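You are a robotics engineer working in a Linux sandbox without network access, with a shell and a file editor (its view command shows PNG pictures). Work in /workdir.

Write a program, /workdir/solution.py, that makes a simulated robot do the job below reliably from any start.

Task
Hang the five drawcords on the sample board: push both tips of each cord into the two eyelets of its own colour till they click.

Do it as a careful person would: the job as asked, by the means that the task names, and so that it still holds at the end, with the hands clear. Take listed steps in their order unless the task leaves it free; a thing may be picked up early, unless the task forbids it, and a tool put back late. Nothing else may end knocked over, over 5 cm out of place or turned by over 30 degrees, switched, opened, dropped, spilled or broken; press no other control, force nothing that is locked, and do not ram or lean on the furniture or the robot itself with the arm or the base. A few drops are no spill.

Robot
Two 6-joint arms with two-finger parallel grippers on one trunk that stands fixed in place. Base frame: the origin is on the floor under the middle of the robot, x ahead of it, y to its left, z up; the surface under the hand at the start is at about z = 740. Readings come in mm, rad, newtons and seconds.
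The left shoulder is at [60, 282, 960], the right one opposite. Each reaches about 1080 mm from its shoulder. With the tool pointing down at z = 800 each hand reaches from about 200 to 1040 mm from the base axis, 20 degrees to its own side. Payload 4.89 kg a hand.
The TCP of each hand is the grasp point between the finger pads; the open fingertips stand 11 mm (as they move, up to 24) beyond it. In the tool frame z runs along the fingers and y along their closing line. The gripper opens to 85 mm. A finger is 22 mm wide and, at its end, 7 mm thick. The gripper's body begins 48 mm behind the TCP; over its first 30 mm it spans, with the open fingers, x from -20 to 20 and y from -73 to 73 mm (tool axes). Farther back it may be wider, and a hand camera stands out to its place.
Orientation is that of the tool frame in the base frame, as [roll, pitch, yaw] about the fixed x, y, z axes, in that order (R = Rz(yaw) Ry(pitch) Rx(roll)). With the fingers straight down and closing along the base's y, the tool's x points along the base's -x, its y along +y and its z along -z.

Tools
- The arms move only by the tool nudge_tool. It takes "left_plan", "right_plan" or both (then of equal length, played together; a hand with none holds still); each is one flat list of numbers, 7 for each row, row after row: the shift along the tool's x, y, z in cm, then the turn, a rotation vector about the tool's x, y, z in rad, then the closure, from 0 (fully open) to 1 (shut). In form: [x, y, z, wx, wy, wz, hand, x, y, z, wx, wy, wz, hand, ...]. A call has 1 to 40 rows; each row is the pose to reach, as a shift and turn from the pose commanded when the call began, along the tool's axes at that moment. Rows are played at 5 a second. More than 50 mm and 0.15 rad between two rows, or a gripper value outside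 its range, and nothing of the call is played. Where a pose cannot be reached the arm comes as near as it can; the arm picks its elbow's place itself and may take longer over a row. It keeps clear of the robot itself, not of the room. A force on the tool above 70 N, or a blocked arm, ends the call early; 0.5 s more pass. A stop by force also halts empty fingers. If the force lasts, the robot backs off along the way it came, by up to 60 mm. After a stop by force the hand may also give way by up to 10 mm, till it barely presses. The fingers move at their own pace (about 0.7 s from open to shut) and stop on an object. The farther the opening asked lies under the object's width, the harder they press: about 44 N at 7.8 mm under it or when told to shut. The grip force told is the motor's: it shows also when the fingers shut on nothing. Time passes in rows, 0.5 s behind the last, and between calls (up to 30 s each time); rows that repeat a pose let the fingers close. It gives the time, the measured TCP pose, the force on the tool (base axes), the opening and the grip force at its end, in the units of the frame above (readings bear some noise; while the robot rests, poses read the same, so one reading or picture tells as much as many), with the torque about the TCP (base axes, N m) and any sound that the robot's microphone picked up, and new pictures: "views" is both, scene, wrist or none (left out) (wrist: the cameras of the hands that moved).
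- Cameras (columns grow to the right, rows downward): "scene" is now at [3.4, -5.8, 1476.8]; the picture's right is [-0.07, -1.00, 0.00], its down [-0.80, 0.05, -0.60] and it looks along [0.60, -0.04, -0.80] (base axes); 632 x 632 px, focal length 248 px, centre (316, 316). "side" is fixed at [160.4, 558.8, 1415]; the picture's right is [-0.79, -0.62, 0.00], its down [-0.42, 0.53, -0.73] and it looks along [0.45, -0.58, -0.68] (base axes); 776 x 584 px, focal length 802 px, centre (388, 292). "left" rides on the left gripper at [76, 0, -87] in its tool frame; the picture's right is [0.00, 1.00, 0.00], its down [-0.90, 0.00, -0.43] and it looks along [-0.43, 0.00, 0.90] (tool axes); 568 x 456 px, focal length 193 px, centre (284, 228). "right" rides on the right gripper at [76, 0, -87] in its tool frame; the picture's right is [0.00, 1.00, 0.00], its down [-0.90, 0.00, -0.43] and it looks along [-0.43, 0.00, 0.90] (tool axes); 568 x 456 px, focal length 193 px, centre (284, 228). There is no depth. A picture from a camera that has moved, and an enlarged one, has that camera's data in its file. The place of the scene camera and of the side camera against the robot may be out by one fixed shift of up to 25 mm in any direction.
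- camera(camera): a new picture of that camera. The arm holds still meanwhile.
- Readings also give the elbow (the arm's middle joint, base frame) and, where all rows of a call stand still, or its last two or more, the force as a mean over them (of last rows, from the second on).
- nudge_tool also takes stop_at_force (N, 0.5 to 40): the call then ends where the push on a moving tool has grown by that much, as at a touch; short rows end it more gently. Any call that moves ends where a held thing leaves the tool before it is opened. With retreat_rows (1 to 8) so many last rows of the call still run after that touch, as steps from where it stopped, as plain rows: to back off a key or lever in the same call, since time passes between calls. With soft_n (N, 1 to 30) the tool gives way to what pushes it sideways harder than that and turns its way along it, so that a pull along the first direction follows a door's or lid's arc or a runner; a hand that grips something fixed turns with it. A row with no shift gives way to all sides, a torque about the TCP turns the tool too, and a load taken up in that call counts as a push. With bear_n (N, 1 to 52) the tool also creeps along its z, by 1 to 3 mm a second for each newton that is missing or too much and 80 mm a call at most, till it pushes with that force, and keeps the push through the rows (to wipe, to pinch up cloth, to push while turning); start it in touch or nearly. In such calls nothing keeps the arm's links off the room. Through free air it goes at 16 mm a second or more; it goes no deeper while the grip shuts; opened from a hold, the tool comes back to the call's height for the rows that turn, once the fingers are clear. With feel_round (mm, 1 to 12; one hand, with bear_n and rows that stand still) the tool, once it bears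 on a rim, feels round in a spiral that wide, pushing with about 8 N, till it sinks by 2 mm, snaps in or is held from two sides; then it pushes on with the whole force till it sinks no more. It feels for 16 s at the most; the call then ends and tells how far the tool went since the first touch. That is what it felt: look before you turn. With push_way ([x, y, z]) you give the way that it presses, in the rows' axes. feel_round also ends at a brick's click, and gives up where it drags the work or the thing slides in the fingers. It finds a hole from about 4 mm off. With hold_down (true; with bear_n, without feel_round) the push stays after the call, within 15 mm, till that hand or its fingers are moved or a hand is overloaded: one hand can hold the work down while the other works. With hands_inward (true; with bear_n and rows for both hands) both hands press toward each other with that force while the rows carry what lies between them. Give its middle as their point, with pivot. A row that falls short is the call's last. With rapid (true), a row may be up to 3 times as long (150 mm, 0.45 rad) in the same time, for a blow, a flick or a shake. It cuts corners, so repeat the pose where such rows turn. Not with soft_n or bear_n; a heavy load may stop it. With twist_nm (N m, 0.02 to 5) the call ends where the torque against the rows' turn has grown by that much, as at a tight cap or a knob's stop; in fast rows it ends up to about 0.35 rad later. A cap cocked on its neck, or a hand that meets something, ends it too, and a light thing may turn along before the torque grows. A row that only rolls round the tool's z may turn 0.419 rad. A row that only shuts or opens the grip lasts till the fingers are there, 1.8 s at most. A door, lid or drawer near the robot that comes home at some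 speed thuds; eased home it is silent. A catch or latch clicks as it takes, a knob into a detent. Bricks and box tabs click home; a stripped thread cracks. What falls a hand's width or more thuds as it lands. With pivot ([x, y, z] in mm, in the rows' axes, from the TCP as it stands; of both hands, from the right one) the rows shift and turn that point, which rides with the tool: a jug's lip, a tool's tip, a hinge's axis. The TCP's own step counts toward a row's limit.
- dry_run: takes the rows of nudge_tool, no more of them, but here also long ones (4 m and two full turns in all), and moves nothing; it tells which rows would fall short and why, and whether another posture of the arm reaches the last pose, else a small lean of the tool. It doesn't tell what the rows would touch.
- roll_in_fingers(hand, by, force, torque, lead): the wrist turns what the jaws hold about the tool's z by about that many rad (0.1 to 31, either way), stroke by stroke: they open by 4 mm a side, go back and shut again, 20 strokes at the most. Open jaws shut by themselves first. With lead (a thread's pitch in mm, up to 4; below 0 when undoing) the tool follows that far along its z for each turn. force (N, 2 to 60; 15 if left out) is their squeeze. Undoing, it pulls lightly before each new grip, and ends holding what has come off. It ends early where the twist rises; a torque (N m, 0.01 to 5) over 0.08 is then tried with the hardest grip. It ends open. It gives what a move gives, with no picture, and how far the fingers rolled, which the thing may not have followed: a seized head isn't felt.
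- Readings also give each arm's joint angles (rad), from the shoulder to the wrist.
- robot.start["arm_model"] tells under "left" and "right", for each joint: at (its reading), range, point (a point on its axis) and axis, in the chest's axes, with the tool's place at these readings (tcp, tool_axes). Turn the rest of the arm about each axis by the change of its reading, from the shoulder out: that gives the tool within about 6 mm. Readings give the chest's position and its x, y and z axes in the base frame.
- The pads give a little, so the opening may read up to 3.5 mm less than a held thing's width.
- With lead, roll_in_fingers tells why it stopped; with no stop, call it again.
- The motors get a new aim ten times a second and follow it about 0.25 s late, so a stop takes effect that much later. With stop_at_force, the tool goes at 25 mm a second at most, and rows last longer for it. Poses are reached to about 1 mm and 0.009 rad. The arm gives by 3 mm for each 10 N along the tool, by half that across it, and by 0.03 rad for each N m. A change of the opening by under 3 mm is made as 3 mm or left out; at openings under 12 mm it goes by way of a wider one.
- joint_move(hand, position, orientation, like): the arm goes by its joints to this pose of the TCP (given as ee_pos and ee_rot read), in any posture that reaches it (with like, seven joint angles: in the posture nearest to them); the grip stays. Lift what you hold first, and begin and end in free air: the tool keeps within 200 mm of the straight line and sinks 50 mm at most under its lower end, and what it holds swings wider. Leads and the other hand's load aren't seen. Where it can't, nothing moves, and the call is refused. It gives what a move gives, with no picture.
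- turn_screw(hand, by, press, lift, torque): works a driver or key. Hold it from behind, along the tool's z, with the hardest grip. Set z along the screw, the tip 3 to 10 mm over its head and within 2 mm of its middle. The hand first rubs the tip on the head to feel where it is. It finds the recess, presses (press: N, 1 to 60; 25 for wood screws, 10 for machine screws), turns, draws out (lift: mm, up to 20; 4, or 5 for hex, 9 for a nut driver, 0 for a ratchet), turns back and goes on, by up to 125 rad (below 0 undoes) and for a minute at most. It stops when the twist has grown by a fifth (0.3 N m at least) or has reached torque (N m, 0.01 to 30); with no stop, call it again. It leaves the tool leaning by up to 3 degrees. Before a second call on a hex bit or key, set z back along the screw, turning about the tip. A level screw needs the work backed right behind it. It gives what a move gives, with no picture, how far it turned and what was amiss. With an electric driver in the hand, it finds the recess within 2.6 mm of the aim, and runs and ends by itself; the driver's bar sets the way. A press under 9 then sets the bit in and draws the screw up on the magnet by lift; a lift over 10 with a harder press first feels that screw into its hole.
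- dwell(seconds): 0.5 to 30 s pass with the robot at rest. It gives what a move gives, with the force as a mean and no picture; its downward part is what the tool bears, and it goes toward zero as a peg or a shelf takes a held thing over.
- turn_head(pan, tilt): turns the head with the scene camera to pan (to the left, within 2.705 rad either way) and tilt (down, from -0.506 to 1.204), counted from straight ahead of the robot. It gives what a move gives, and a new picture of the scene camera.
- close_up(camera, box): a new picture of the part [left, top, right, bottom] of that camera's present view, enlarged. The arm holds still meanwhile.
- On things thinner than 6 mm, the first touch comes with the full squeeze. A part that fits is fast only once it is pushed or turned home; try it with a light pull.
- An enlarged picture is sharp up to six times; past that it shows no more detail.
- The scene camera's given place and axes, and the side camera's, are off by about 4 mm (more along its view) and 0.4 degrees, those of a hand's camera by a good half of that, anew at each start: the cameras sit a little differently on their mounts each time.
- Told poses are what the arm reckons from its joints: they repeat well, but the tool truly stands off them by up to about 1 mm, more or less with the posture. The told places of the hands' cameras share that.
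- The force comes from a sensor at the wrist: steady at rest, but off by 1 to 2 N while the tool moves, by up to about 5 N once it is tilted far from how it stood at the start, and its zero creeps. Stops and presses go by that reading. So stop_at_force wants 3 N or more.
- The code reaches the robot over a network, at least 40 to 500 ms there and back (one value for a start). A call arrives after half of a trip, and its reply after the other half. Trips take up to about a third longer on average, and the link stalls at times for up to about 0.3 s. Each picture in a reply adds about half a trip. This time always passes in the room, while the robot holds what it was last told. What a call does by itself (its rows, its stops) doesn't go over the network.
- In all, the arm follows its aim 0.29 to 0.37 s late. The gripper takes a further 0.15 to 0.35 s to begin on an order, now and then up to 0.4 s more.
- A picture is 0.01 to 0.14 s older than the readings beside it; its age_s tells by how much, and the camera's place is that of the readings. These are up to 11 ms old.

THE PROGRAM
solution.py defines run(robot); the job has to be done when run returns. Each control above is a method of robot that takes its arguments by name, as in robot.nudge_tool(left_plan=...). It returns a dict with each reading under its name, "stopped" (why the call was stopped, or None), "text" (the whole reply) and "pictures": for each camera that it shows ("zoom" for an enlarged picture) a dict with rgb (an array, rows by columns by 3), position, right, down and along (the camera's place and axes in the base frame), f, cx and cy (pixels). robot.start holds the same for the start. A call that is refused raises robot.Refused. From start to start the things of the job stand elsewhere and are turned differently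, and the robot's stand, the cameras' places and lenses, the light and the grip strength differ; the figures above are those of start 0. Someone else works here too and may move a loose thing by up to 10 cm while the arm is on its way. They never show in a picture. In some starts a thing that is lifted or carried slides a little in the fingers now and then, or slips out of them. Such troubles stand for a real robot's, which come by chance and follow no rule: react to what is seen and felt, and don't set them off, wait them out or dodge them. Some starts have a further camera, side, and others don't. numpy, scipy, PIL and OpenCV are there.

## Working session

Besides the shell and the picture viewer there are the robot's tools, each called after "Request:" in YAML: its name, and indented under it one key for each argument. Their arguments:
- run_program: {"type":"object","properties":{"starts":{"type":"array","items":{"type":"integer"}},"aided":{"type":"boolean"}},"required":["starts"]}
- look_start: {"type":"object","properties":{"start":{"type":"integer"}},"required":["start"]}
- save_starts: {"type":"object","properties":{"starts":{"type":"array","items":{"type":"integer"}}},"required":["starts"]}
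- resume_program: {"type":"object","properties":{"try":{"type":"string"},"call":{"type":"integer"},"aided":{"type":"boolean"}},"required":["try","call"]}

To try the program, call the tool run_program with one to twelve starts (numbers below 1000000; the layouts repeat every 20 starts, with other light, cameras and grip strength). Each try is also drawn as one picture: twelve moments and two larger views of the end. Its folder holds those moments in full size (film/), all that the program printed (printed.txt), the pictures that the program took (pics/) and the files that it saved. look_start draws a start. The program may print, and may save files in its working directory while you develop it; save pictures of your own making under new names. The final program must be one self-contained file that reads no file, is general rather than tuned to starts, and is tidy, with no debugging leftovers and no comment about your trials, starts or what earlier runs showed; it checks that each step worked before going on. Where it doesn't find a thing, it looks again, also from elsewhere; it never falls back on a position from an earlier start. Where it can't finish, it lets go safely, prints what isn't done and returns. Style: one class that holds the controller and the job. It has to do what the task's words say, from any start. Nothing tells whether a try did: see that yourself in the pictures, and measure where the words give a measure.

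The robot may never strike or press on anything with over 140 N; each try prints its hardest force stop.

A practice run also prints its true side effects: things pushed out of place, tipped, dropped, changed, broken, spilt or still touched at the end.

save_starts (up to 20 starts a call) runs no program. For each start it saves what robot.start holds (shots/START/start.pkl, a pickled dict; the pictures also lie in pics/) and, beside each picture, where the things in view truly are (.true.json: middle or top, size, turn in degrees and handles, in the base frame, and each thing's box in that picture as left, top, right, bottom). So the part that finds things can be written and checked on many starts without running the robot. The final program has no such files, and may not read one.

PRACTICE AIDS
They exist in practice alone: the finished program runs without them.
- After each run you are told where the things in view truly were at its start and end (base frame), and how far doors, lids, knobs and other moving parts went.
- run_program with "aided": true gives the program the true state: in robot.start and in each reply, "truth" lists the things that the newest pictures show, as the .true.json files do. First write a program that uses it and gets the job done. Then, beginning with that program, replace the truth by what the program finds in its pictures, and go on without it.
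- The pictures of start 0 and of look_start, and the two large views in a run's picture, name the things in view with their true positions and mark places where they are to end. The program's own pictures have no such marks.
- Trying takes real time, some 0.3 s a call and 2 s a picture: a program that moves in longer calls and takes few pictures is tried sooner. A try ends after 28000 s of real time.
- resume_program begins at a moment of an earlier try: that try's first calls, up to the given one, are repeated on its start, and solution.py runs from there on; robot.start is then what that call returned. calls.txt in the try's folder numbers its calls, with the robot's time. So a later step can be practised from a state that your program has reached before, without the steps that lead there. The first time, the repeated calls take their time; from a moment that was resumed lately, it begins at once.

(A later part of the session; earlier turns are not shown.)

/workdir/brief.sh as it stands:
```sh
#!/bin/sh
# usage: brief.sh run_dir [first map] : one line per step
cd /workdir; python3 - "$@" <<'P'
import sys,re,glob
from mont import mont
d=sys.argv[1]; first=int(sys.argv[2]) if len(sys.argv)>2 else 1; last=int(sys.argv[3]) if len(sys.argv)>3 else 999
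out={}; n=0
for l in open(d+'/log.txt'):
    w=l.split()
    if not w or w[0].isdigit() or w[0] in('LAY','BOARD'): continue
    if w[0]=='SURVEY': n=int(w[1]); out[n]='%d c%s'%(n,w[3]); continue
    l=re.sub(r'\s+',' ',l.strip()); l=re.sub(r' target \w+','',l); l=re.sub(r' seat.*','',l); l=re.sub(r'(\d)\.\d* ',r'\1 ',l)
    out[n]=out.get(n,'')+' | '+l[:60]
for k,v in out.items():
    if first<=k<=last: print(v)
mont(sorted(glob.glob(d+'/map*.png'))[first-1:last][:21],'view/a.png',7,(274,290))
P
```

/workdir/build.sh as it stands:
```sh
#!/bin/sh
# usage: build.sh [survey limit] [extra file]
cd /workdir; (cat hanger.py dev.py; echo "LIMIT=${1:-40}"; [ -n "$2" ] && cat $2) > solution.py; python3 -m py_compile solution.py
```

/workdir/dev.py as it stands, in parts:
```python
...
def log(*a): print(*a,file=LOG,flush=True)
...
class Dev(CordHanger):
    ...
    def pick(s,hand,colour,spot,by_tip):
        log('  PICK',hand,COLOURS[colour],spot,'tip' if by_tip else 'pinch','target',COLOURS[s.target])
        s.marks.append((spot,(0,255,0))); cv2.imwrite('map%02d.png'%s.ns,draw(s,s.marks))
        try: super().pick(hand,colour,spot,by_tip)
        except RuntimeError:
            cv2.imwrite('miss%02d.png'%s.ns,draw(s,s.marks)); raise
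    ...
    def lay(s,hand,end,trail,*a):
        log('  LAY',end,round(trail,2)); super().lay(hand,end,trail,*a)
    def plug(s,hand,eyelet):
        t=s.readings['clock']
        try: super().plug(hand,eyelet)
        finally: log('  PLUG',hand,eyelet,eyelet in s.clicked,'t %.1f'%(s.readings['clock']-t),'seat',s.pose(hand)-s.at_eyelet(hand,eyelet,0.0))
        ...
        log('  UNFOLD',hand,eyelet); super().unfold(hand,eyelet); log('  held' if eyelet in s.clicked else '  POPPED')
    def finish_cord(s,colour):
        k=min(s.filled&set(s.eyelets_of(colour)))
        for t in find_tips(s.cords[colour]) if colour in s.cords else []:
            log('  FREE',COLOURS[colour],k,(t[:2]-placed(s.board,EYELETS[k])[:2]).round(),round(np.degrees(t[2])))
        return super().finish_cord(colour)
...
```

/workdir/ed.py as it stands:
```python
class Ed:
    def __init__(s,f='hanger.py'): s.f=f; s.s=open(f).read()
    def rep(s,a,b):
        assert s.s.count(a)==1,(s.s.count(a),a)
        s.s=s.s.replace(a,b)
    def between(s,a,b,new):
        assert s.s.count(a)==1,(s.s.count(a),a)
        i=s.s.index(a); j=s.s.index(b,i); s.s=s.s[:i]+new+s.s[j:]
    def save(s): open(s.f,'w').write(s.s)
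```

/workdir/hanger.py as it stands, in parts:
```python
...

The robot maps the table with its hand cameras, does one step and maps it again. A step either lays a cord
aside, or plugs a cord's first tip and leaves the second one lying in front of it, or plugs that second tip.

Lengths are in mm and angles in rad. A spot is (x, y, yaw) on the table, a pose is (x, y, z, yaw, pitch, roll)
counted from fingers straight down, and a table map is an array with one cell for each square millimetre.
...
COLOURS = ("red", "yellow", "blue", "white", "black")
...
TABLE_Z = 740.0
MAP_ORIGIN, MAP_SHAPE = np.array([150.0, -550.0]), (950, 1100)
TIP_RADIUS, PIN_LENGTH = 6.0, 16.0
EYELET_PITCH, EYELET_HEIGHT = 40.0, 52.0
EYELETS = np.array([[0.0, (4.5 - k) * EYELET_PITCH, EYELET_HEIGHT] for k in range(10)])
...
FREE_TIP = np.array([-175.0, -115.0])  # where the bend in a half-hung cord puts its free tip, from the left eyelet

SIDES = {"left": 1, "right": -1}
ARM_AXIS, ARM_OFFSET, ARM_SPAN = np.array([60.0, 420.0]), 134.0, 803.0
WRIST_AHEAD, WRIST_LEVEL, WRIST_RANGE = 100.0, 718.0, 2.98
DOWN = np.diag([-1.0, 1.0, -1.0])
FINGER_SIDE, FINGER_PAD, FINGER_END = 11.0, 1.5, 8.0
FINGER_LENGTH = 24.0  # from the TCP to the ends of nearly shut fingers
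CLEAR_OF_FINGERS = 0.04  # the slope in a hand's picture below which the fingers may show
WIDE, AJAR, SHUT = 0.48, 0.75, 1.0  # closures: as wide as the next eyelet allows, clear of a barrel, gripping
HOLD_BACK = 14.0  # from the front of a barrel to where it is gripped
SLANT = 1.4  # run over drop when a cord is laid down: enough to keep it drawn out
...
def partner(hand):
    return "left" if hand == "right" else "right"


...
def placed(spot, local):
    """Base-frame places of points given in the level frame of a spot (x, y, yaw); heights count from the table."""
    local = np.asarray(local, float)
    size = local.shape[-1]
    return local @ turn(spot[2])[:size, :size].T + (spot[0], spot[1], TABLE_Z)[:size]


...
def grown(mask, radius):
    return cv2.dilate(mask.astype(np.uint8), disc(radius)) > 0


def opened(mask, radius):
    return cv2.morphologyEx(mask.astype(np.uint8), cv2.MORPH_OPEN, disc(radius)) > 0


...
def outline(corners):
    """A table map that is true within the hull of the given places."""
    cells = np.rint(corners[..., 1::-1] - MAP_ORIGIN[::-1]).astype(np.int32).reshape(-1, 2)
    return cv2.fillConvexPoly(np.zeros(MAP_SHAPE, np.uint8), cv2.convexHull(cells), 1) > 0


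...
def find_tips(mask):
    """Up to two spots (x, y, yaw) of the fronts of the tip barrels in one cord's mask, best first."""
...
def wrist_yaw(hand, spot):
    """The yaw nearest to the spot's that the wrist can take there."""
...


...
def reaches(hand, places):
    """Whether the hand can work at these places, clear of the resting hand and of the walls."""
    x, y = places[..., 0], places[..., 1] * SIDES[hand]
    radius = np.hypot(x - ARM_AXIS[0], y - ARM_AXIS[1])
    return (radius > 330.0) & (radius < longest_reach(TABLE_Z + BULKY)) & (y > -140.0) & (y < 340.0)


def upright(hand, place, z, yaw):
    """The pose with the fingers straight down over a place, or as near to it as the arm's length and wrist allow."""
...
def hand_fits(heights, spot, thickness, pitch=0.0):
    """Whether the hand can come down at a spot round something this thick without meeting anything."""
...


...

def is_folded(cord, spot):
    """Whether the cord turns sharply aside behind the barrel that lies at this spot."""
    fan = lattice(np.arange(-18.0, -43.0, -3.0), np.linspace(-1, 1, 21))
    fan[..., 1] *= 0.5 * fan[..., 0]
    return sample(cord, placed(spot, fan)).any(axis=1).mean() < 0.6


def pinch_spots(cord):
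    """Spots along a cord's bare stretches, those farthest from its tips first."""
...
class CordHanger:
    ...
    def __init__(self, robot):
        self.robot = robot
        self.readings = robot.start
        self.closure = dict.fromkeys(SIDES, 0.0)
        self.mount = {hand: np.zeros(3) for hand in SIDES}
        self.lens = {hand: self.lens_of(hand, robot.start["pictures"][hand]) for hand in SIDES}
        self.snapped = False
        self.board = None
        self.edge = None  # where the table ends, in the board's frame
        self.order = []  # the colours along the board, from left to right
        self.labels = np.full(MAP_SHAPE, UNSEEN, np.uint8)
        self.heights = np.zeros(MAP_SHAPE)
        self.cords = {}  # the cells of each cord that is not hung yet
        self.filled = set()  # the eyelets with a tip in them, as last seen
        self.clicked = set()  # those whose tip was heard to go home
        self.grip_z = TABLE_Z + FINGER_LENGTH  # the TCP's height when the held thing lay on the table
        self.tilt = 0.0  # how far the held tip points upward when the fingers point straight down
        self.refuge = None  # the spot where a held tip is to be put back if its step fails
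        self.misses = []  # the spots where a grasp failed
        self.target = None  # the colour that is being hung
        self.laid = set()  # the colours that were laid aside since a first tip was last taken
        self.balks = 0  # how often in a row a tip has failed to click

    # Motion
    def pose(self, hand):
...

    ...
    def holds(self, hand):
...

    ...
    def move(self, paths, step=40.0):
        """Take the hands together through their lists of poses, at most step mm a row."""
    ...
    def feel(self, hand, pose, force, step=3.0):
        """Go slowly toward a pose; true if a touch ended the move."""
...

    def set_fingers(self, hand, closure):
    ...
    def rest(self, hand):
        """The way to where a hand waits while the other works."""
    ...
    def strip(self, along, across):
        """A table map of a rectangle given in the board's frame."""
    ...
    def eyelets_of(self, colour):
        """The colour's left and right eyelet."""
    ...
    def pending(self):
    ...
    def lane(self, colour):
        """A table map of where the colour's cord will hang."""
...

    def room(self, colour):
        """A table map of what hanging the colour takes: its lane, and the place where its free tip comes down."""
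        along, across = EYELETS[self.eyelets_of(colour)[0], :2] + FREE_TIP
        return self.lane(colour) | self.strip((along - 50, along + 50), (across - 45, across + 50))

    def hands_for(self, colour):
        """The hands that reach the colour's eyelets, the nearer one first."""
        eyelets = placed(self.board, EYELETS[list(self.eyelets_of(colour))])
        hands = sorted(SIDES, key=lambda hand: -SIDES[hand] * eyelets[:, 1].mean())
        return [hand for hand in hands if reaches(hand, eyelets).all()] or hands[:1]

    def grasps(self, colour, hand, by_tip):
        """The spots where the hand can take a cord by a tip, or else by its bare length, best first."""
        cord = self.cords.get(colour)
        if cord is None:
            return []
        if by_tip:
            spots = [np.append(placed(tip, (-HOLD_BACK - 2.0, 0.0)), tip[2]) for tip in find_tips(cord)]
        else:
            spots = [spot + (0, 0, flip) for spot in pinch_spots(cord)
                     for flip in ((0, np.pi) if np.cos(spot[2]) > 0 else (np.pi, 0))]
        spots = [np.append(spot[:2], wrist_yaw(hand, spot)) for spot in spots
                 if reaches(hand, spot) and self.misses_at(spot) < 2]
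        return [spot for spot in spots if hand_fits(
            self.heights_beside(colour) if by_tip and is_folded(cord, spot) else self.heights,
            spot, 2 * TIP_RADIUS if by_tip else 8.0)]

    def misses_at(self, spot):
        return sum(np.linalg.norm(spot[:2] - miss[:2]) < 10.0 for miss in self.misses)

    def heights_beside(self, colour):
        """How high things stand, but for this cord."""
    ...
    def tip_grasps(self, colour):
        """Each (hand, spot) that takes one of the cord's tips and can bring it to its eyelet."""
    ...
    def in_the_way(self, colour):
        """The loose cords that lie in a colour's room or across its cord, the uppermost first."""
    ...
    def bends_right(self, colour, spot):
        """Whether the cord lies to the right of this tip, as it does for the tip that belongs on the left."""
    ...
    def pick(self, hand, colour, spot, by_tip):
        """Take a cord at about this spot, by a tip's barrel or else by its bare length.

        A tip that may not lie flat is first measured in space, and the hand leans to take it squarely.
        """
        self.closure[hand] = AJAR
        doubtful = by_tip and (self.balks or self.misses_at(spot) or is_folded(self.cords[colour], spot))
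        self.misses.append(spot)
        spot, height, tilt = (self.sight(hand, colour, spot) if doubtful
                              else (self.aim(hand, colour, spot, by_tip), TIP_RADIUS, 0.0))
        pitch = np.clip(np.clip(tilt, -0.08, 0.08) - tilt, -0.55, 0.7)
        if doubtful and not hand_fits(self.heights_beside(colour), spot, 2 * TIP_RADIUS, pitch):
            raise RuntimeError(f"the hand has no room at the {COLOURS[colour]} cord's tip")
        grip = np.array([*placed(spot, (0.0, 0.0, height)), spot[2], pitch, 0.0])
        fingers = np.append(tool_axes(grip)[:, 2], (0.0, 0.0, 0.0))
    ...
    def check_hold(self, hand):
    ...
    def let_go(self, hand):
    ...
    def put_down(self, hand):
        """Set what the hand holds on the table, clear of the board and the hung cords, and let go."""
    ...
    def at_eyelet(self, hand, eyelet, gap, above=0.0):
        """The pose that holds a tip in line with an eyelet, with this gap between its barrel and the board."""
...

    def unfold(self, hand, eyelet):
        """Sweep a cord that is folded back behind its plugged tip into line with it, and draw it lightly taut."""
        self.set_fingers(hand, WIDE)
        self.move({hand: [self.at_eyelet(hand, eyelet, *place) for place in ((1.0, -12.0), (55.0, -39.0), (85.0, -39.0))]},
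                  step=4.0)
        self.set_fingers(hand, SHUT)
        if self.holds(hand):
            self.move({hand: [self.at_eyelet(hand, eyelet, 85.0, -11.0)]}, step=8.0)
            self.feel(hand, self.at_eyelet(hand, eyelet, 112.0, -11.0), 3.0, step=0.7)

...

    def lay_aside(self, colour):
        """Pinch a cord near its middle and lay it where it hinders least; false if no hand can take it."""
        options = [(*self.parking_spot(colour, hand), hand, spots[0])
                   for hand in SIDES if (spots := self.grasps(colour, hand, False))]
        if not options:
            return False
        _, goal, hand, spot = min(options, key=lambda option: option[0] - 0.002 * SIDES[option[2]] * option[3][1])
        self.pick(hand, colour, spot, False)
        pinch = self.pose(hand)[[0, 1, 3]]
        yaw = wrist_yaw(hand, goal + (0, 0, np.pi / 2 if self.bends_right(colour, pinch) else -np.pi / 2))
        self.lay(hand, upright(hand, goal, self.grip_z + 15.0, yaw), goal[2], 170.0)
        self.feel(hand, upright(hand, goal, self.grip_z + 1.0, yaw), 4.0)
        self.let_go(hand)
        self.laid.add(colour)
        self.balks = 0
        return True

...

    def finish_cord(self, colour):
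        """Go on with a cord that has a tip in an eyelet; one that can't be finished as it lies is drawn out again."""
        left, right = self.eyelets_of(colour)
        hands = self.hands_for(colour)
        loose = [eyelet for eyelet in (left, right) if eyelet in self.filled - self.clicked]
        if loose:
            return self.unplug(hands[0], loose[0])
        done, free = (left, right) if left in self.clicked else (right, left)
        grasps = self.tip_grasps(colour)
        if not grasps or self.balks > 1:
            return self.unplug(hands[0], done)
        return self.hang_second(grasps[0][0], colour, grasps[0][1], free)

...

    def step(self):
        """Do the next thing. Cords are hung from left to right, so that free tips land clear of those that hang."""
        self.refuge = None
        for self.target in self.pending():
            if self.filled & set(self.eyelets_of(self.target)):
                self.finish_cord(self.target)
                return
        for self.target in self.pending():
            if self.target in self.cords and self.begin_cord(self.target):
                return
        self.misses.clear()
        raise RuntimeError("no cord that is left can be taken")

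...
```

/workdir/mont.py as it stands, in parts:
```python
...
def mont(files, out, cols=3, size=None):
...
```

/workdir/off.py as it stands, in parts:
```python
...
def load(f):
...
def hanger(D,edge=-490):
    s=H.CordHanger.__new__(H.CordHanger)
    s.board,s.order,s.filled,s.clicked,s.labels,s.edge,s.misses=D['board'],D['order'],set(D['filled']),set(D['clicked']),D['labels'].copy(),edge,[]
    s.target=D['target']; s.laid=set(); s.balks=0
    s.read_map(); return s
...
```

View /workdir/view/c.png

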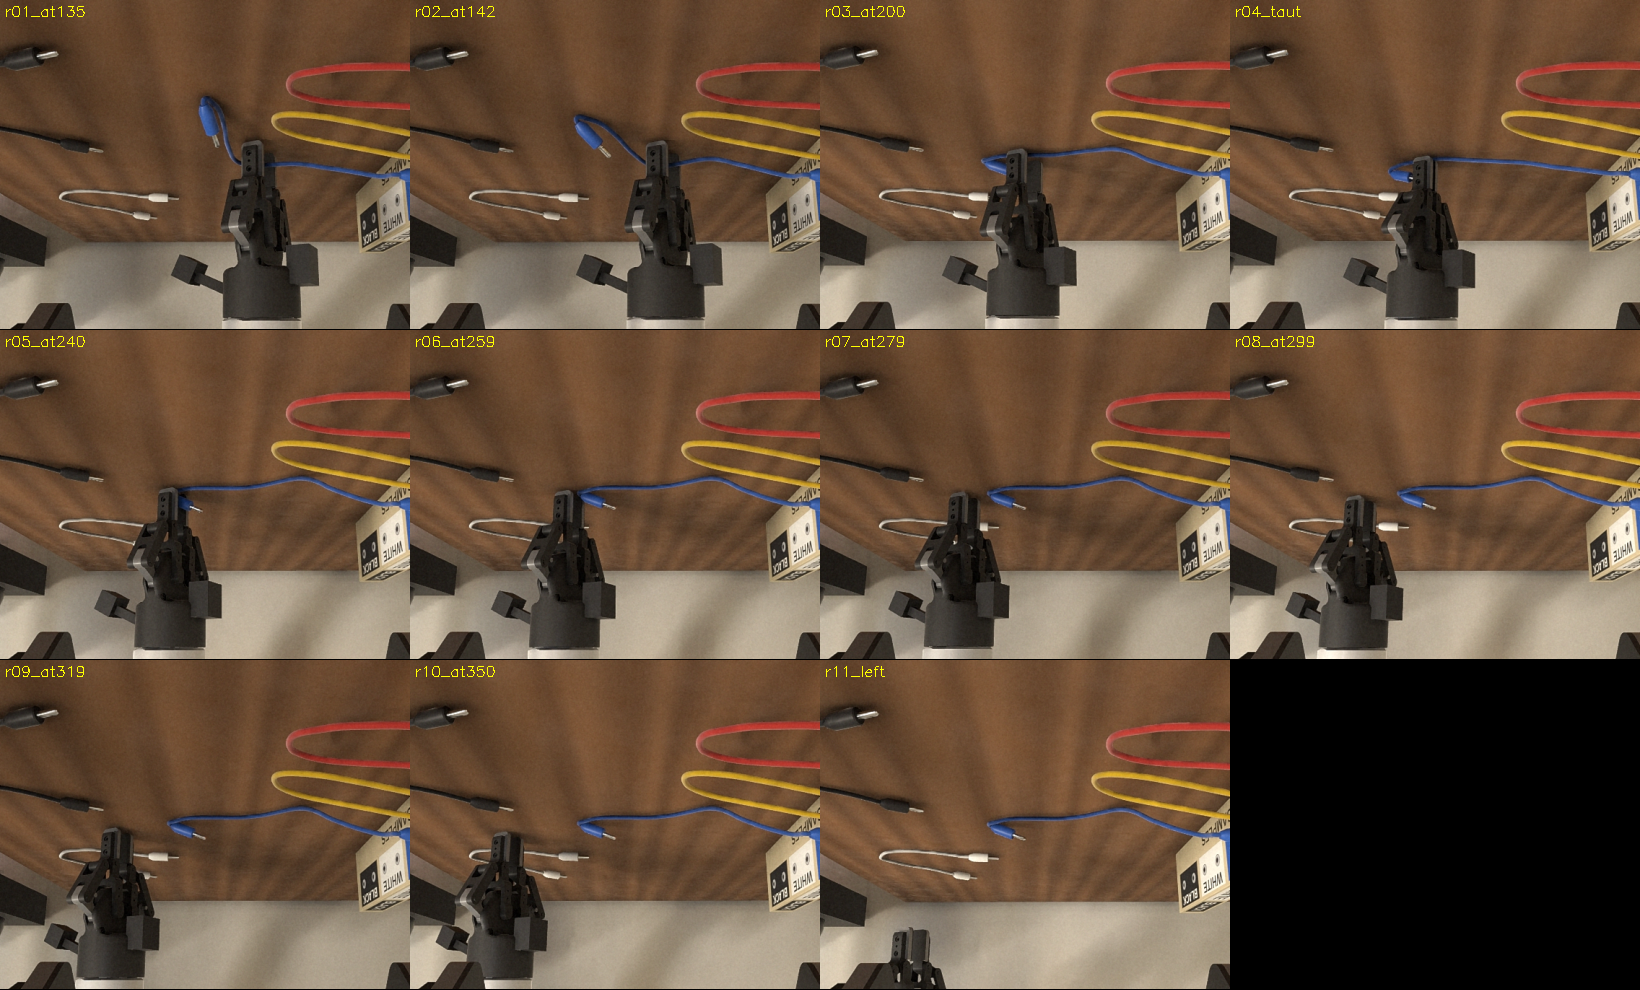

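View /workdir/view/b.png

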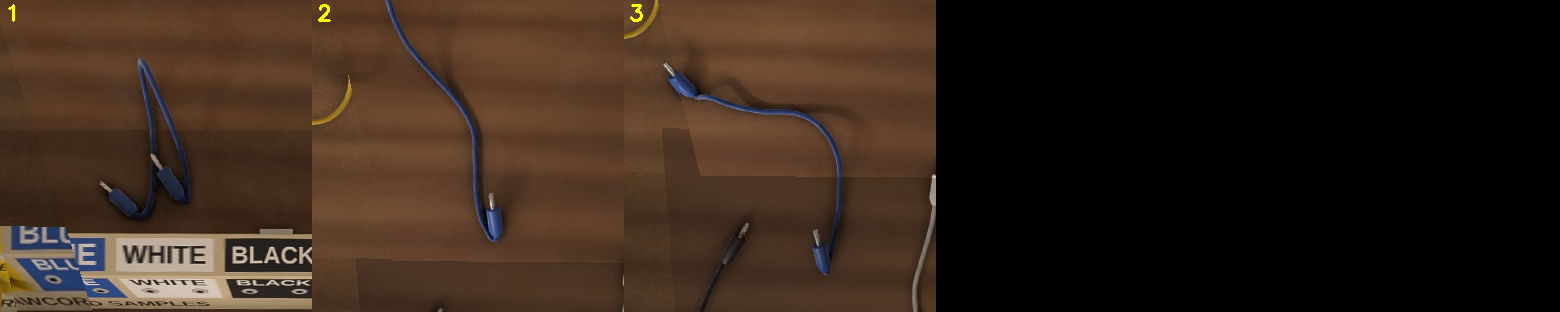

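```bash
cd /workdir; python3 - <<'E'
from ed import Ed
e=Ed()
e.rep('''The robot maps the table with its hand cameras, does one step and maps it again. A step either lays a cord
aside, or plugs a cord's first tip and leaves the second one lying in front of it, or plugs that second tip.
''','''The robot maps the table with its hand cameras, does one step and maps it again. A step either lays a cord
aside, or plugs a cord's first tip and leaves the second one lying in front of it, or plugs that second tip.
A kinked cord is combed straight in between, while it hangs by its first tip.
''')
e.rep("TIP_RADIUS, PIN_LENGTH = 6.0, 16.0","TIP_RADIUS, BARREL_LENGTH, PIN_LENGTH = 6.0, 28.0, 16.0")
e.rep('''
SIDES = {''','''COMB_END = np.array([-310.0, -140.0])  # where combing a half-hung cord ends, from its eyelet

SIDES = {''')
e.rep('''WIDE, AJAR, SHUT = 0.48, 0.75, 1.0  # closures: as wide as the next eyelet allows, clear of a barrel, gripping
''','''WIDE, LOOSE = 0.48, 0.65  # closures: as wide as the next eyelet allows, and letting a bent cord run through
AJAR, SNUG, SHUT = 0.75, 0.82, 1.0  # closures: well clear of a barrel, just clear of it, and gripping
''')
e.rep('''def is_folded(cord, spot):''','''def find_barrels(cord):
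    """The middles of a cord's thick parts, the largest first."""
    _, _, sizes, middles = cv2.connectedComponentsWithStats(opened(cord, 4).astype(np.uint8))
    return middles[1:, ::-1][np.argsort(-sizes[1:, cv2.CC_STAT_AREA])] + MAP_ORIGIN


def is_folded(cord, spot):''')
e.rep('''        self.balks = 0  # how often in a row a tip has failed to click
''','''        self.unruly = set()  # the colours whose cords may be kinked, so that their tips need not lie flat
        self.balks = 0  # how often in a row a tip has failed to click
        self.combs = 0  # how often the half-hung cord has been combed
''')
e.between('''    def room(self, colour):''','''    def hands_for(''','''    def comb_line(self, eyelet):
        """Where the cord leaves a tip in this eyelet, and where combing it ends."""
        root, end = placed(self.board, EYELETS[eyelet, :2] + [(-BARREL_LENGTH, 0.0), COMB_END])
        return root, np.maximum(end, (0.0, -WORK_WIDTH))

    def room(self, colour):
        """A table map of what hanging the colour takes: its lane, and the way to where its free tip comes down."""
        left, right = self.eyelets_of(colour)
        if colour in self.unruly:
            return self.lane(colour) | grown(outline(np.array([self.comb_line(left), self.comb_line(right)])), 35)
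        along, across = EYELETS[left, :2] + FREE_TIP
        return self.lane(colour) | self.strip((along - 50, along + 50), (across - 45, across + 50))

''')
e.rep("(y > -140.0) & (y < 340.0)","(y > -140.0) & (y < WORK_WIDTH)")
e.rep("WRIST_AHEAD, WRIST_LEVEL, WRIST_RANGE = 100.0, 718.0, 2.98\n","WRIST_AHEAD, WRIST_LEVEL, WRIST_RANGE = 100.0, 718.0, 2.98\nWORK_WIDTH = 340.0  # how far to its own side a hand works\n")
e.between('''        if by_tip:
            spots = [np.append(placed(tip''','''    def misses_at(''','''        if not by_tip:
            spots = [spot + (0, 0, flip) for spot in pinch_spots(cord)
                     for flip in ((0, np.pi) if np.cos(spot[2]) > 0 else (np.pi, 0))]
        elif self.combs:
            spots = [np.append(middle, self.board[2]) for middle in find_barrels(cord)]
        else:
            spots = [np.append(placed(tip, (-HOLD_BACK - 2.0, 0.0)), tip[2]) for tip in find_tips(cord)]
        heights = self.heights_beside(colour) if by_tip and colour in self.unruly else self.heights
        spots = [np.append(spot[:2], wrist_yaw(hand, spot)) for spot in spots
                 if reaches(hand, spot) and self.misses_at(spot) < 2]
        return [spot for spot in spots if hand_fits(heights, spot, 2 * TIP_RADIUS if by_tip else 8.0)]

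''')
e.rep("doubtful = by_tip and (self.balks or self.misses_at(spot) or is_folded(self.cords[colour], spot))","doubtful = by_tip and (colour in self.unruly or self.balks or self.misses_at(spot))")
e.between('''    def unfold(self, hand, eyelet):''','''    def lay_aside(''','''    def straddle(self, hand, eyelet):
        """Bring the fingers down on both sides of a tip that is in an eyelet."""
        self.closure[hand] = AJAR
        self.grip_z = TABLE_Z + FINGER_LENGTH + 1.5
        self.move({partner(hand): self.rest(partner(hand)),
                   hand: [self.at_eyelet(hand, eyelet, 1.0, above) for above in (150.0, 35.0)]})
        if self.feel(hand, self.at_eyelet(hand, eyelet, 1.0), 5.0):
            raise RuntimeError("the fingers met something beside the eyelet")

    def unfold(self, hand, eyelet):
        """Sweep the cord behind a straddled tip into line with it, pinch it there and draw it lightly taut."""
        self.set_fingers(hand, WIDE)
        for gap, above in ((1.0, -12.0), (55.0, -39.0), (85.0, -39.0)):
            if self.feel(hand, self.at_eyelet(hand, eyelet, gap, above), 5.0, step=4.0):
                return
        self.set_fingers(hand, SHUT)
        if self.holds(hand) and not self.feel(hand, self.at_eyelet(hand, eyelet, 85.0, -11.0), 5.0, step=5.0):
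            self.feel(hand, self.at_eyelet(hand, eyelet, 112.0, -11.0), 3.0, step=0.7)

    def comb(self, hand, eyelet):
        """Let a cord that hangs by one tip run through the fingers along the table, and draw it taut on the way.

        This takes out its bends, opens a fold at its free tip and leaves that tip on the open table.
        """
        root, end = self.comb_line(eyelet)
        length, yaw = np.linalg.norm(end - root), np.arctan2(*(root - end)[::-1])

        def draw(distance, force, step):
            return self.feel(hand, upright(hand, placed((*root, yaw), (-distance, 0.0)), self.grip_z, yaw), force, step)

        def drawn():
            return np.linalg.norm(self.pose(hand)[:2] - root)

        def slide(closure, distance):
            self.set_fingers(hand, closure)
            return any(not draw(distance, 4.0, 5.0) for _ in range(4))

        self.combs += 1
        self.balks = 0
        self.misses.clear()
        self.straddle(hand, eyelet)
        self.unfold(hand, eyelet)
        if self.holds(hand):
            draw(drawn() - 12.0, 4.0, 5.0)
            slide(LOOSE, 0.57 * length)
            self.set_fingers(hand, SHUT)
        if self.holds(hand):
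            draw(drawn() + 30.0, 3.0, 0.8)
            slide(SNUG, length)
        self.let_go(hand)

    def hang_first(self, hand, colour, spot):
        """Plug one tip, with the rest of the cord laid out before the board."""
        side = 1 if colour in self.unruly or self.bends_right(colour, spot) else -1
        eyelet = self.eyelets_of(colour)[0 if side > 0 else 1]
        self.laid.clear()
        self.pick(hand, colour, spot, True)
        self.lay(hand, self.at_eyelet(hand, eyelet, PIN_LENGTH + 12.0), self.board[2] + np.pi + 0.2 * side, 200.0)
        self.plug(hand, eyelet)
        self.let_go(hand)

    def hang_second(self, hand, colour, spot, eyelet):
        """Bring the free tip of a half-hung cord round to the other eyelet and plug it."""
        self.pick(hand, colour, spot, True)
        start, end = self.pose(hand), self.at_eyelet(hand, eyelet, PIN_LENGTH + 20.0, above=25.0)
        self.refuge = start[[0, 1, 3]]
        lifted = start + 0.1 * (end - start) + (0.0, 0.0, 50.0, 0.0, 0.0, 0.0)
        self.move({hand: [lifted, end, self.at_eyelet(hand, eyelet, PIN_LENGTH + 12.0)]}, step=25.0)
        self.check_hold(hand)
        self.plug(hand, eyelet)
        if colour in self.unruly:
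            self.unfold(hand, eyelet)
        self.let_go(hand)

    def unplug(self, hand, eyelet):
        """Draw a tip out of its eyelet and put it on the table."""
        self.straddle(hand, eyelet)
        self.set_fingers(hand, SHUT)
        self.check_hold(hand)
        self.clicked.discard(eyelet)
        self.move({hand: [self.at_eyelet(hand, eyelet, PIN_LENGTH + 10.0)]}, step=4.0)
        self.put_down(hand)

''')
e.between('''    def finish_cord(self, colour):''','''    def step(self):''','''    def make_room(self, colour):
        """Lay aside a cord that is in this colour's way; false if there is none that can be."""
        return any(self.lay_aside(other) for other in self.in_the_way(colour) if other not in self.laid)

    def finish_cord(self, colour):
        """Go on with a cord that has a tip in an eyelet: plug the other, or else comb it, or else draw it out again."""
        left, right = self.eyelets_of(colour)
        hand = self.hands_for(colour)[0]
        loose = [eyelet for eyelet in (left, right) if eyelet in self.filled - self.clicked]
        done, free = (left, right) if left in self.clicked else (right, left)
        grasps = self.tip_grasps(colour) if self.combs or colour not in self.unruly else []
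        if loose:
            self.unplug(hand, loose[0])
        elif grasps and self.balks < 2:
            self.hang_second(grasps[0][0], colour, grasps[0][1], free)
        elif self.combs < 3:
            self.unruly.add(colour)
            if not self.make_room(colour):
                self.comb(hand, done)
        else:
            self.unplug(hand, done)

    def begin_cord(self, colour):
        """Make room for a cord, or make a tip easy to take, or else plug that tip; false if nothing can be done.

        A folded tip goes first, since combing starts there. Otherwise it is the tip that belongs on the left.
        """
        cord = self.cords[colour]
        if any(is_folded(cord, np.append(placed(tip, (-HOLD_BACK - 2.0, 0.0)), tip[2])) for tip in find_tips(cord)):
            self.unruly.add(colour)
        if self.make_room(colour):
            return True
        grasps = self.tip_grasps(colour)
        best = ([grasp for grasp in grasps if is_folded(cord, grasp[1])]
                or [grasp for grasp in grasps if self.bends_right(colour, grasp[1])])
        grasps = best or grasps
        handy = self.balks < 2 and (best or grasps and colour in self.laid)
        if not handy and self.lay_aside(colour):
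            return True
        if grasps:
            self.hang_first(grasps[0][0], colour, grasps[0][1])
        return bool(grasps)

''')
e.rep('''                self.finish_cord(self.target)
                return
''','''                self.finish_cord(self.target)
                return
        self.combs = 0
''')
e.save()
e=Ed('dev.py')
e.rep("    def finish_cord(s,colour):","""    def comb(s,hand,eyelet):
        log('  COMB',hand,eyelet); super().comb(hand,eyelet); log('  end',(s.pose(hand)[:2]-placed(s.board,EYELETS[eyelet])[:2]).round())
    def finish_cord(s,colour):""")
e.save()
E
./build.sh 30; python3 - <<'E'
# how often do ordinary loose cords get taken for folded?
import glob,re
from off import *
for d in sorted(glob.glob('runs/024_*')+glob.glob('runs/016_*')):
    out=[]
    for f in sorted(glob.glob(d+'/survey*.pkl')):
        D=pickle.load(open(f,'rb')); D['labels']=cv2.imdecode(D['labels'],0); s=hanger(D)
        p=s.pending()
        if not p or p[0] not in s.cords or s.filled&set(s.eyelets_of(p[0])): continue
        c=s.cords[p[0]]
        if any(H.is_folded(c,np.append(H.placed(t,(-16.,0)),t[2])) for t in H.find_tips(c)): out.append((f[-6:-4],H.COLOURS[p[0]]))
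    print(d,out)
E
```

```text
runs/016_start10 []
runs/016_start12 []
runs/016_start2 []
runs/016_start3 []
runs/016_start4 []
runs/016_start5 []
runs/016_start6 []
runs/016_start7 [('12', 'white')]
runs/016_start8 []
runs/016_start9 []
runs/024_start0 []
runs/024_start13 []
runs/024_start14 []
runs/024_start16 []
runs/024_start17 []
runs/024_start18 []
runs/024_start19 []
```

```bash
cd /workdir; python3 - <<'E'
from ed import Ed
e=Ed()
e.rep("        self.combs = 0  # how often the half-hung cord has been combed\n","        self.combs = [0] * len(COLOURS)  # how often each cord has been combed since its first tip was plugged\n")
e.rep("elif self.combs:","elif self.combs[colour]:")
e.rep("    def comb(self, hand, eyelet):","    def comb(self, hand, colour, eyelet):")
e.rep("self.combs += 1","self.combs[colour] += 1")
e.rep("if self.combs or colour not in","if self.combs[colour] or colour not in")
e.rep("elif self.combs < 3","elif self.combs[colour] < 3")
e.rep("self.comb(hand, done)","self.comb(hand, colour, done)")
e.rep('''                return
        self.combs = 0
''','''                return
''')
e.rep('''        cord = self.cords[colour]
        if any(is_folded(''','''        cord = self.cords[colour]
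        self.combs[colour] = 0
        if any(is_folded(''')
e.save()
e=Ed('dev.py')
e.rep("def comb(s,hand,eyelet):","def comb(s,hand,colour,eyelet):"); e.rep("super().comb(hand,eyelet)","super().comb(hand,colour,eyelet)")
e.save()
e=Ed('off.py'); e.rep("s.balks=0","s.balks=0; s.unruly=set(); s.combs=[0]*5"); e.save()
E
./build.sh 28
```

```text
(no output)
```

Request:
run_program:
  starts: [11,15,31,35]
  aided: true

```text
start 11: the program ran to its end; ended at 694 s after 498 calls; force stops 0; side effects: yellow drawcord is still touched; picture: runs/030_start11/film.png
truly, at the start (base frame, mm): red drawcord middle [622.0, 106.0, 743.0]; red cord tip middle [712.0, 94.0, 746.0], turned -121.0 degrees; red cord tip middle [691.0, 58.0, 746.0], turned -121.0 degrees; yellow drawcord middle [563.0, 161.0, 743.0]; yellow cord tip middle [650.0, 180.0, 746.0], turned -91.0 degrees; yellow cord tip middle [649.0, 138.0, 746.0], turned -91.0 degrees; blue drawcord middle [884.0, -64.0, 755.0]; blue cord tip middle [854.0, -70.0, 752.0], turned -69.0 degrees; white drawcord middle [630.0, -37.0, 743.0]; white cord tip middle [713.0, -69.0, 746.0], turned -125.0 degrees; white cord tip middle [689.0, -104.0, 746.0], turned -125.0 degrees; black drawcord middle [510.0, -155.0, 743.0]; black cord tip middle [599.0, -148.0, 746.0], turned -98.0 degrees; black cord tip middle [593.0, -189.0, 746.0], turned -98.0 degrees; large lock spring middle [550.0, 290.0, 763.0], turned -90.0 degrees; spring rack middle [550.0, 347.0, 750.0], turned -90.0 degrees
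truly, at the end (base frame, mm): red drawcord middle [651.0, 140.0, 779.0]; red cord tip middle [734.0, 172.0, 792.0], turned -90.0 degrees; red cord tip middle [734.0, 132.0, 792.0], turned -91.0 degrees; yellow drawcord middle [137.0, -22.0, 145.0]; yellow cord tip middle [168.0, 29.0, 66.0], turned -91.0 degrees; yellow cord tip middle [165.0, -69.0, 65.0], turned -99.0 degrees; blue drawcord middle [685.0, -33.0, 772.0]; blue cord tip middle [734.0, 12.0, 792.0], turned -90.0 degrees; blue cord tip middle [734.0, -28.0, 792.0], turned 91.0 degrees; white drawcord middle [649.0, -86.0, 780.0]; white cord tip middle [734.0, -68.0, 792.0], turned -90.0 degrees; white cord tip middle [734.0, -108.0, 792.0], turned -90.0 degrees; black drawcord middle [649.0, -166.0, 778.0]; black cord tip middle [734.0, -148.0, 792.0], turned -90.0 degrees; black cord tip middle [734.0, -188.0, 792.0], turned -90.0 degrees; large lock housing middle [735.0, 374.0, 766.0], turned -90.0 degrees
Setback: the blue cord's tip can't be taken as it lies
Setback: the blue cord's tip can't be taken as it lies
Setback: no cord that is left can be taken
Setback: no cord that is left can be taken
Setback: no cord that is left can be taken
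Setback: no cord that is left can be taken
Setback: no cord that is left can be taken
Setback: no cord that is left can be taken
Setback: no cord that is left can be taken
Setback: no cord that is left can be taken
Setback: no cord that is left can be taken
Setback: no cord that is left can be taken
Setback: no cord that is left can be taken
Setback: no cord that is left can be taken
limit
surveys 29 clock 694.4

start 15: the program ran to its end; ended at 704 s after 469 calls; force stops 0; side effects: none; picture: runs/030_start15/film.png
truly, at the start (base frame, mm): red drawcord middle [489.0, 52.0, 743.0]; red cord tip middle [571.0, 87.0, 746.0], turned -81.0 degrees; red cord tip middle [577.0, 45.0, 746.0], turned -81.0 degrees; yellow drawcord middle [497.0, 161.0, 743.0]; yellow cord tip middle [568.0, 214.0, 746.0], turned -67.0 degrees; yellow cord tip middle [585.0, 176.0, 746.0], turned -67.0 degrees; blue drawcord middle [501.0, -94.0, 743.0]; blue cord tip middle [588.0, -73.0, 746.0], turned -90.0 degrees; blue cord tip middle [588.0, -115.0, 746.0], turned -90.0 degrees; white drawcord middle [929.0, -96.0, 761.0]; white cord tip middle [962.0, -68.0, 746.0], turned 34.0 degrees; white cord tip middle [969.0, -43.0, 747.0], turned 33.0 degrees; black drawcord middle [540.0, -207.0, 743.0]; black cord tip middle [628.0, -218.0, 746.0], turned -111.0 degrees; black cord tip middle [613.0, -257.0, 746.0], turned -111.0 degrees; large lock spring middle [500.0, 290.0, 763.0], turned -90.0 degrees
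truly, at the end (base frame, mm): red drawcord middle [599.0, 153.0, 780.0]; red cord tip middle [684.0, 173.0, 792.0], turned -90.0 degrees; red cord tip middle [684.0, 133.0, 792.0], turned -90.0 degrees; yellow drawcord middle [599.0, 73.0, 780.0]; yellow cord tip middle [684.0, 93.0, 792.0], turned -90.0 degrees; yellow cord tip middle [684.0, 53.0, 792.0], turned -90.0 degrees; blue drawcord middle [599.0, -6.0, 777.0]; blue cord tip middle [684.0, 13.0, 792.0], turned -90.0 degrees; blue cord tip middle [684.0, -28.0, 792.0], turned -89.0 degrees; white drawcord middle [649.0, -4.0, 773.0]; white cord tip middle [631.0, -54.0, 746.0], turned -111.0 degrees; white cord tip middle [684.0, -67.0, 792.0], turned -91.0 degrees; black drawcord middle [275.0, 42.0, 743.0]; black cord tip middle [361.0, 107.0, 746.0], turned -72.0 degrees; black cord tip middle [351.0, -35.0, 746.0], turned -115.0 degrees; large lock spring middle [500.0, 291.0, 763.0], turned -90.0 degrees
Setback: the hand has no room at the white cord's tip
Setback: the hand has no room at the white cord's tip
Setback: the hand has no room at the white cord's tip
Setback: the fingers met something beside the eyelet
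Setback: the fingers met something beside the eyelet
Setback: the fingers met something beside the eyelet
Setback: the fingers met something beside the eyelet
Setback: the fingers met something beside the eyelet
Setback: the fingers met something beside the eyelet
Setback: the fingers met something beside the eyelet
Setback: the fingers met something beside the eyelet
Setback: the fingers met something beside the eyelet
Setback: the fingers met something beside the eyelet
Setback: the fingers met something beside the eyelet
limit
surveys 29 clock 704.3

start 31: the program ran to its end; ended at 957 s after 464 calls; force stops 0; side effects: none; picture: runs/030_start31/film.png
truly, at the start (base frame, mm): red drawcord middle [622.0, 106.0, 743.0]; red cord tip middle [712.0, 94.0, 746.0], turned -121.0 degrees; red cord tip middle [691.0, 58.0, 746.0], turned -121.0 degrees; yellow drawcord middle [563.0, 161.0, 743.0]; yellow cord tip middle [650.0, 180.0, 746.0], turned -91.0 degrees; yellow cord tip middle [649.0, 138.0, 746.0], turned -91.0 degrees; blue drawcord middle [884.0, -64.0, 755.0]; blue cord tip middle [838.0, -25.0, 746.0], turned -42.0 degrees; blue cord tip middle [854.0, -70.0, 752.0], turned -69.0 degrees; white drawcord middle [630.0, -37.0, 743.0]; white cord tip middle [713.0, -69.0, 746.0], turned -125.0 degrees; white cord tip middle [689.0, -104.0, 746.0], turned -125.0 degrees; black drawcord middle [510.0, -155.0, 743.0]; black cord tip middle [599.0, -148.0, 746.0], turned -98.0 degrees; black cord tip middle [593.0, -189.0, 746.0], turned -98.0 degrees; spring rack middle [550.0, 347.0, 750.0], turned -90.0 degrees
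truly, at the end (base frame, mm): red drawcord middle [650.0, 140.0, 780.0]; red cord tip middle [734.0, 172.0, 792.0], turned -90.0 degrees; red cord tip middle [733.0, 132.0, 792.0], turned -90.0 degrees; yellow drawcord middle [649.0, 74.0, 780.0]; yellow cord tip middle [734.0, 92.0, 792.0], turned -90.0 degrees; yellow cord tip middle [734.0, 53.0, 792.0], turned -91.0 degrees; blue drawcord middle [680.0, -21.0, 770.0]; blue cord tip middle [734.0, 13.0, 792.0], turned -91.0 degrees; blue cord tip middle [733.0, -28.0, 792.0], turned 91.0 degrees; white drawcord middle [649.0, -86.0, 778.0]; white cord tip middle [734.0, -68.0, 792.0], turned -90.0 degrees; white cord tip middle [734.0, -108.0, 792.0], turned -90.0 degrees; black drawcord middle [649.0, -166.0, 780.0]; black cord tip middle [734.0, -148.0, 792.0], turned -90.0 degrees; black cord tip middle [734.0, -188.0, 792.0], turned -90.0 degrees; large lock spring middle [550.0, 328.0, 763.0], turned -90.0 degrees
Setback: the tip did not click into its eyelet
Setback: the tip did not click into its eyelet
Setback: the blue cord's tip can't be taken as it lies
Setback: the blue cord's tip can't be taken as it lies
All five cords are hung.
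surveys 22 clock 955.5

start 35: the program ran to its end; ended at 749 s after 487 calls; force stops 4, the hardest at 92 N; side effects: none; picture: runs/030_start35/film.png
truly, at the start (base frame, mm): red drawcord middle [489.0, 52.0, 743.0]; red cord tip middle [571.0, 86.0, 746.0], turned -81.0 degrees; red cord tip middle [577.0, 45.0, 746.0], turned -81.0 degrees; yellow drawcord middle [497.0, 161.0, 743.0]; yellow cord tip middle [568.0, 214.0, 746.0], turned -67.0 degrees; yellow cord tip middle [585.0, 175.0, 746.0], turned -67.0 degrees; blue drawcord middle [501.0, -95.0, 743.0]; blue cord tip middle [588.0, -73.0, 746.0], turned -90.0 degrees; blue cord tip middle [588.0, -115.0, 746.0], turned -90.0 degrees; white drawcord middle [929.0, -96.0, 761.0]; white cord tip middle [962.0, -68.0, 746.0], turned 34.0 degrees; white cord tip middle [969.0, -43.0, 747.0], turned 33.0 degrees; black drawcord middle [540.0, -207.0, 743.0]; black cord tip middle [628.0, -218.0, 746.0], turned -111.0 degrees; black cord tip middle [613.0, -258.0, 746.0], turned -111.0 degrees; large lock spring middle [500.0, 290.0, 763.0], turned -90.0 degrees
truly, at the end (base frame, mm): red drawcord middle [599.0, 152.0, 779.0]; red cord tip middle [684.0, 172.0, 792.0], turned -90.0 degrees; red cord tip middle [684.0, 132.0, 792.0], turned -89.0 degrees; yellow drawcord middle [599.0, 74.0, 780.0]; yellow cord tip middle [684.0, 92.0, 792.0], turned -90.0 degrees; yellow cord tip middle [684.0, 52.0, 792.0], turned -90.0 degrees; blue drawcord middle [604.0, 11.0, 773.0]; blue cord tip middle [652.0, -27.0, 746.0], turned -180.0 degrees; blue cord tip middle [682.0, -28.0, 792.0], turned -90.0 degrees; white drawcord middle [661.0, -38.0, 809.0]; white cord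 tip middle [683.0, -108.0, 792.0], turned -90.0 degrees; white cord tip middle [684.0, -68.0, 792.0], turned -90.0 degrees; black drawcord middle [599.0, -166.0, 780.0]; black cord tip middle [684.0, -148.0, 792.0], turned -90.0 degrees; black cord tip middle [684.0, -188.0, 792.0], turned -89.0 degrees; large lock spring middle [500.0, 290.0, 763.0], turned -90.0 degrees
Setback: a move was stopped: stopped in row 9 (right hand): the force on the tool passed its limit at 89 N (the readings are from after the stop); the commanded pose is now the measured one
While freeing the right hand: a move was stopped: stopped in row 6 (right hand): the force on the tool passed its limit at 92 N (the readings are from after the stop); the commanded pose is now the measured one
Setback: the fingers missed the blue cord
Setback: a move was stopped: stopped in row 8 (left hand): the force on the tool passed its limit at 86 N (the readings are from after the stop); the commanded pose is now the measured one
While freeing the left hand: a move was stopped: stopped in row 6 (left hand): the force on the tool passed its limit at 91 N (the readings are from after the stop); the commanded pose is now the measured one
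While freeing the left hand: a hand fell short of where it was sent
Setback: the fingers missed the blue cord
Setback: no cord that is left can be taken
Setback: no cord that is left can be taken
Setback: no cord that is left can be taken
Setback: no cord that is left can be taken
limit
surveys 29 clock 748.5
```

```bash
cd /workdir; ./brief.sh runs/030_start15 9 18 | cut -c1-250; ./brief.sh runs/030_start31 8 22| cut -c1-250;  ./brief.sh runs/030_start35 9 25| cut -c1-250; ./brief.sh runs/030_start11 1 16| cut -c1-250; python3 -c "
from mont import mont
mont(['runs/030_start11/map%02d.png'%k for k in range(1,7)],'view/a.png',3,(520,550))"
```

```text
9 c180 | PICK right black [ 485 -186 1.22] pinch
10 c200 | PICK right white [ 911 -123 0.] pinch
11 c217 | PICK right white [340 55 -2.02] tip | SIGHT yaw 66 h 9 tilt -13 | PLUG right 6 True t 6.3
12 c241 | FREE white 6 [-90 8.] -33 | PICK right black [ 226 -132 1.57] pinch
13 c258 | FREE white 6 [-90 7.] -37 | COMB right 6 | UNFOLD right 6 | held | end [-15 0.]
14 c270 | FREE white 6 [-83 7.] -31 | PICK right white [593 -52 -0.01] tip | SIGHT yaw -28 h 9 tilt -8 | SETBACK the hand has no room at the white cord's tip
15 c285 | FREE white 6 [-83 7.] -31 | PICK right white [593 -52 -0.01] tip | SIGHT yaw -28 h 9 tilt -8 | SETBACK the hand has no room at the white cord's tip
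16 c300 | FREE white 6 [-83 7.] -30 | COMB right 6 | UNFOLD right 6 | held | end [-15 1.]
17 c312 | FREE white 6 [-78 7.] -28 | PICK right white [598 -53 -0.01] tip | SIGHT yaw -25 h 9 tilt -7 | SETBACK the hand has no room at the white cord's tip
18 c327 | FREE blue 5 [-5 20.] -1 | COMB right 5 | SETBACK the fingers met something beside the eyelet
8 c159 | PICK right black [ 458 -147 1.22] pinch
9 c179 | PICK right blue [835 -31 0.86] tip | SIGHT yaw 48 h 4 tilt 0 | PLUG right 4 True t 4.6
10 c202 | FREE blue 4 [-102 -61.] 132 | FREE blue 4 [-71 -65.] -7 | COMB right 4 | UNFOLD right 4 | held | end [-27 -1.]
11 c215 | FREE blue 4 [-93 -47.] 120 | FREE blue 4 [-63 -56.] -17 | PICK right blue [660 -41 -0.01] tip | SIGHT yaw -18 h 11 tilt 24 | PLUG right 5 False t 48.7 | SETBACK the tip did not click into its eyelet
12 c252 | FREE blue 4 [-75 -48.] 10 | PICK right blue [649 -40 -0.01] tip | SIGHT yaw 10 h 11 tilt 21 | PLUG right 5 False t 33.7 | SETBACK the tip did not click into its eyelet
13 c289 | FREE blue 4 [-82 -51.] 17 | COMB right 4 | UNFOLD right 4 | held | end [-311 -139.]
14 c316 | FREE blue 4 [-242 -101.] -145 | PICK right blue [506 -85 -0.01] tip | SETBACK the blue cord's tip can't be taken as it lies
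15 c330 | FREE blue 4 [-241 -100.] -147 | PICK right blue [506 -85 -0.01] tip | SETBACK the blue cord's tip can't be taken as it lies
16 c344 | FREE blue 4 [-241 -102.] -145 | COMB right 4 | UNFOLD right 4 | held | end [-310 -138.]
17 c370 | FREE blue 4 [-256 -118.] -121 | PICK right blue [491 -93 -0.01] tip | SIGHT yaw -101 h 7 tilt 29 | PLUG right 5 True t 4.8 | UNFOLD right 5 | held
18 c394 | PICK right white [ 459 -206 -0.08] tip | PLUG right 6 True t 4.5
19 c412 | FREE white 6 [-193 -136.] -106 | PICK right white [ 551 -188 -1.85] tip | PLUG right 7 True t 4.3
20 c429 | PICK right black [393 99 0.91] tip | PLUG right 8 True t 4.5
21 c447 | FREE black 8 [-195 -134.] -108 | PICK right black [ 549 -266 -1.89] tip | PLUG right 9 True t 4.4
22 c464
9 c180 | PICK right black [ 488 -188 1.22] pinch
10 c200 | PICK right white [ 909 -124 -0.17] pinch
11 c217 | PICK right white [342 94 -2.02] tip | SIGHT yaw 69 h 7 tilt -11 | PLUG right 6 True t 5.8
12 c241 | FREE white 6 [-112 7.] -23 | FREE white 6 [-11 9.] -100 | PICK right black [ 234 -124 1.57] pinch
13 c258 | FREE white 6 [-112 7.] -23 | FREE white 6 [-11 9.] -100 | COMB right 6 | UNFOLD right 6 | held | end [-15 -0.]
14 c270 | FREE white 6 [-112 7.] -25 | FREE white 6 [-11 9.] -100 | PICK right white [566 -55 0 ] tip | SIGHT yaw -19 h 9 tilt -16 | PLUG right 7 True t 3.5 | UNFOLD right 7 | held
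15 c297 | COMB right 4 | UNFOLD right 4 | held | end [-15 0.]
16 c312 | COMB right 4 | UNFOLD right 4 | held | end [-15 -0.]
17 c327 | COMB right 4 | UNFOLD right 4 | held | end [-15 -1.]
18 c342 | UNPLUG right 4
19 c356 | PICK right blue [546 -53 -0.52] pinch | SETBACK a move was stopped: stopped in row 9 (right hand): t
20 c373 | PICK left blue [562 6 -1.4] pinch | SETBACK the fingers missed the blue cord
21 c389 | PICK left blue [561 16 1.57] pinch | SETBACK a move was stopped: stopped in row 8 (left hand): th
22 c406 | PICK left blue [555 7 0.87] pinch | SETBACK the fingers missed the blue cord
23 c426 | PICK right black [389 126 0.37] tip | PLUG right 8 True t 3.8
24 c444 | FREE black 8 [-146 -146.] -85 | PICK right black [ 544 -278 -1.48] tip | PLUG right 9 True t 3.6
25 c461 | SETBACK no cord that is left can be taken
1 c17 | PICK left yellow [507 163 -1.4] pinch
2 c37 | PICK left red [565 116 1.22] pinch
3 c57 | PICK left red [398 57 0.19] tip | PLUG left 0 True t 3.6
4 c78 | FREE red 0 [-156 -158.] -90 | PICK left red [585 29 -1.56] tip | PLUG left 1 True t 3.5
5 c98 | PICK right white [618 -65 -0.52] pinch
6 c118 | PICK right black [ 456 -147 1.4] pinch
7 c139 | PICK right blue [832 -31 0.82] tip | SIGHT yaw 47 h 4 tilt 0 | PLUG right 4 True t 3.8
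8 c165 | FREE blue 4 [-102 -61.] 130 | FREE blue 4 [-71 -65.] -5 | COMB right 4 | UNFOLD right 4 | held | end [-251 -109.]
9 c198 | FREE blue 4 [-253 -79.] -157 | PICK right blue [494 -66 -0.01] tip | SETBACK the blue cord's tip can't be taken as it lies
10 c215 | FREE blue 4 [-253 -79.] -158 | PICK right blue [494 -67 -0.01] tip | SETBACK the blue cord's tip can't be taken as it lies
11 c232 | FREE blue 4 [-253 -79.] -159 | COMB right 4 | UNFOLD right 4 | held | end [-311 -138.]
12 c261 | PICK right blue [484 -81 -0.01] tip | SIGHT yaw -91 h 10 tilt 32 | PLUG right 5 True t 14.9 | UNFOLD right 5 | held
13 c292 | PICK right white [395 17 -0.86] tip | PLUG right 6 True t 3.7
14 c313 | FREE white 6 [ -68 -116.] -53 | PICK right white [ 661 -171 -0.93] tip | PLUG right 7 True t 3.7
15 c333 | PICK right black [417 67 3.52] tip | PLUG right 8 True t 3.7
16 c355 | FREE black 8 [-197 -133.] -107 | PICK right black [ 546 -266 -1.86] tip | PLUG right 9 True t 3.5
```

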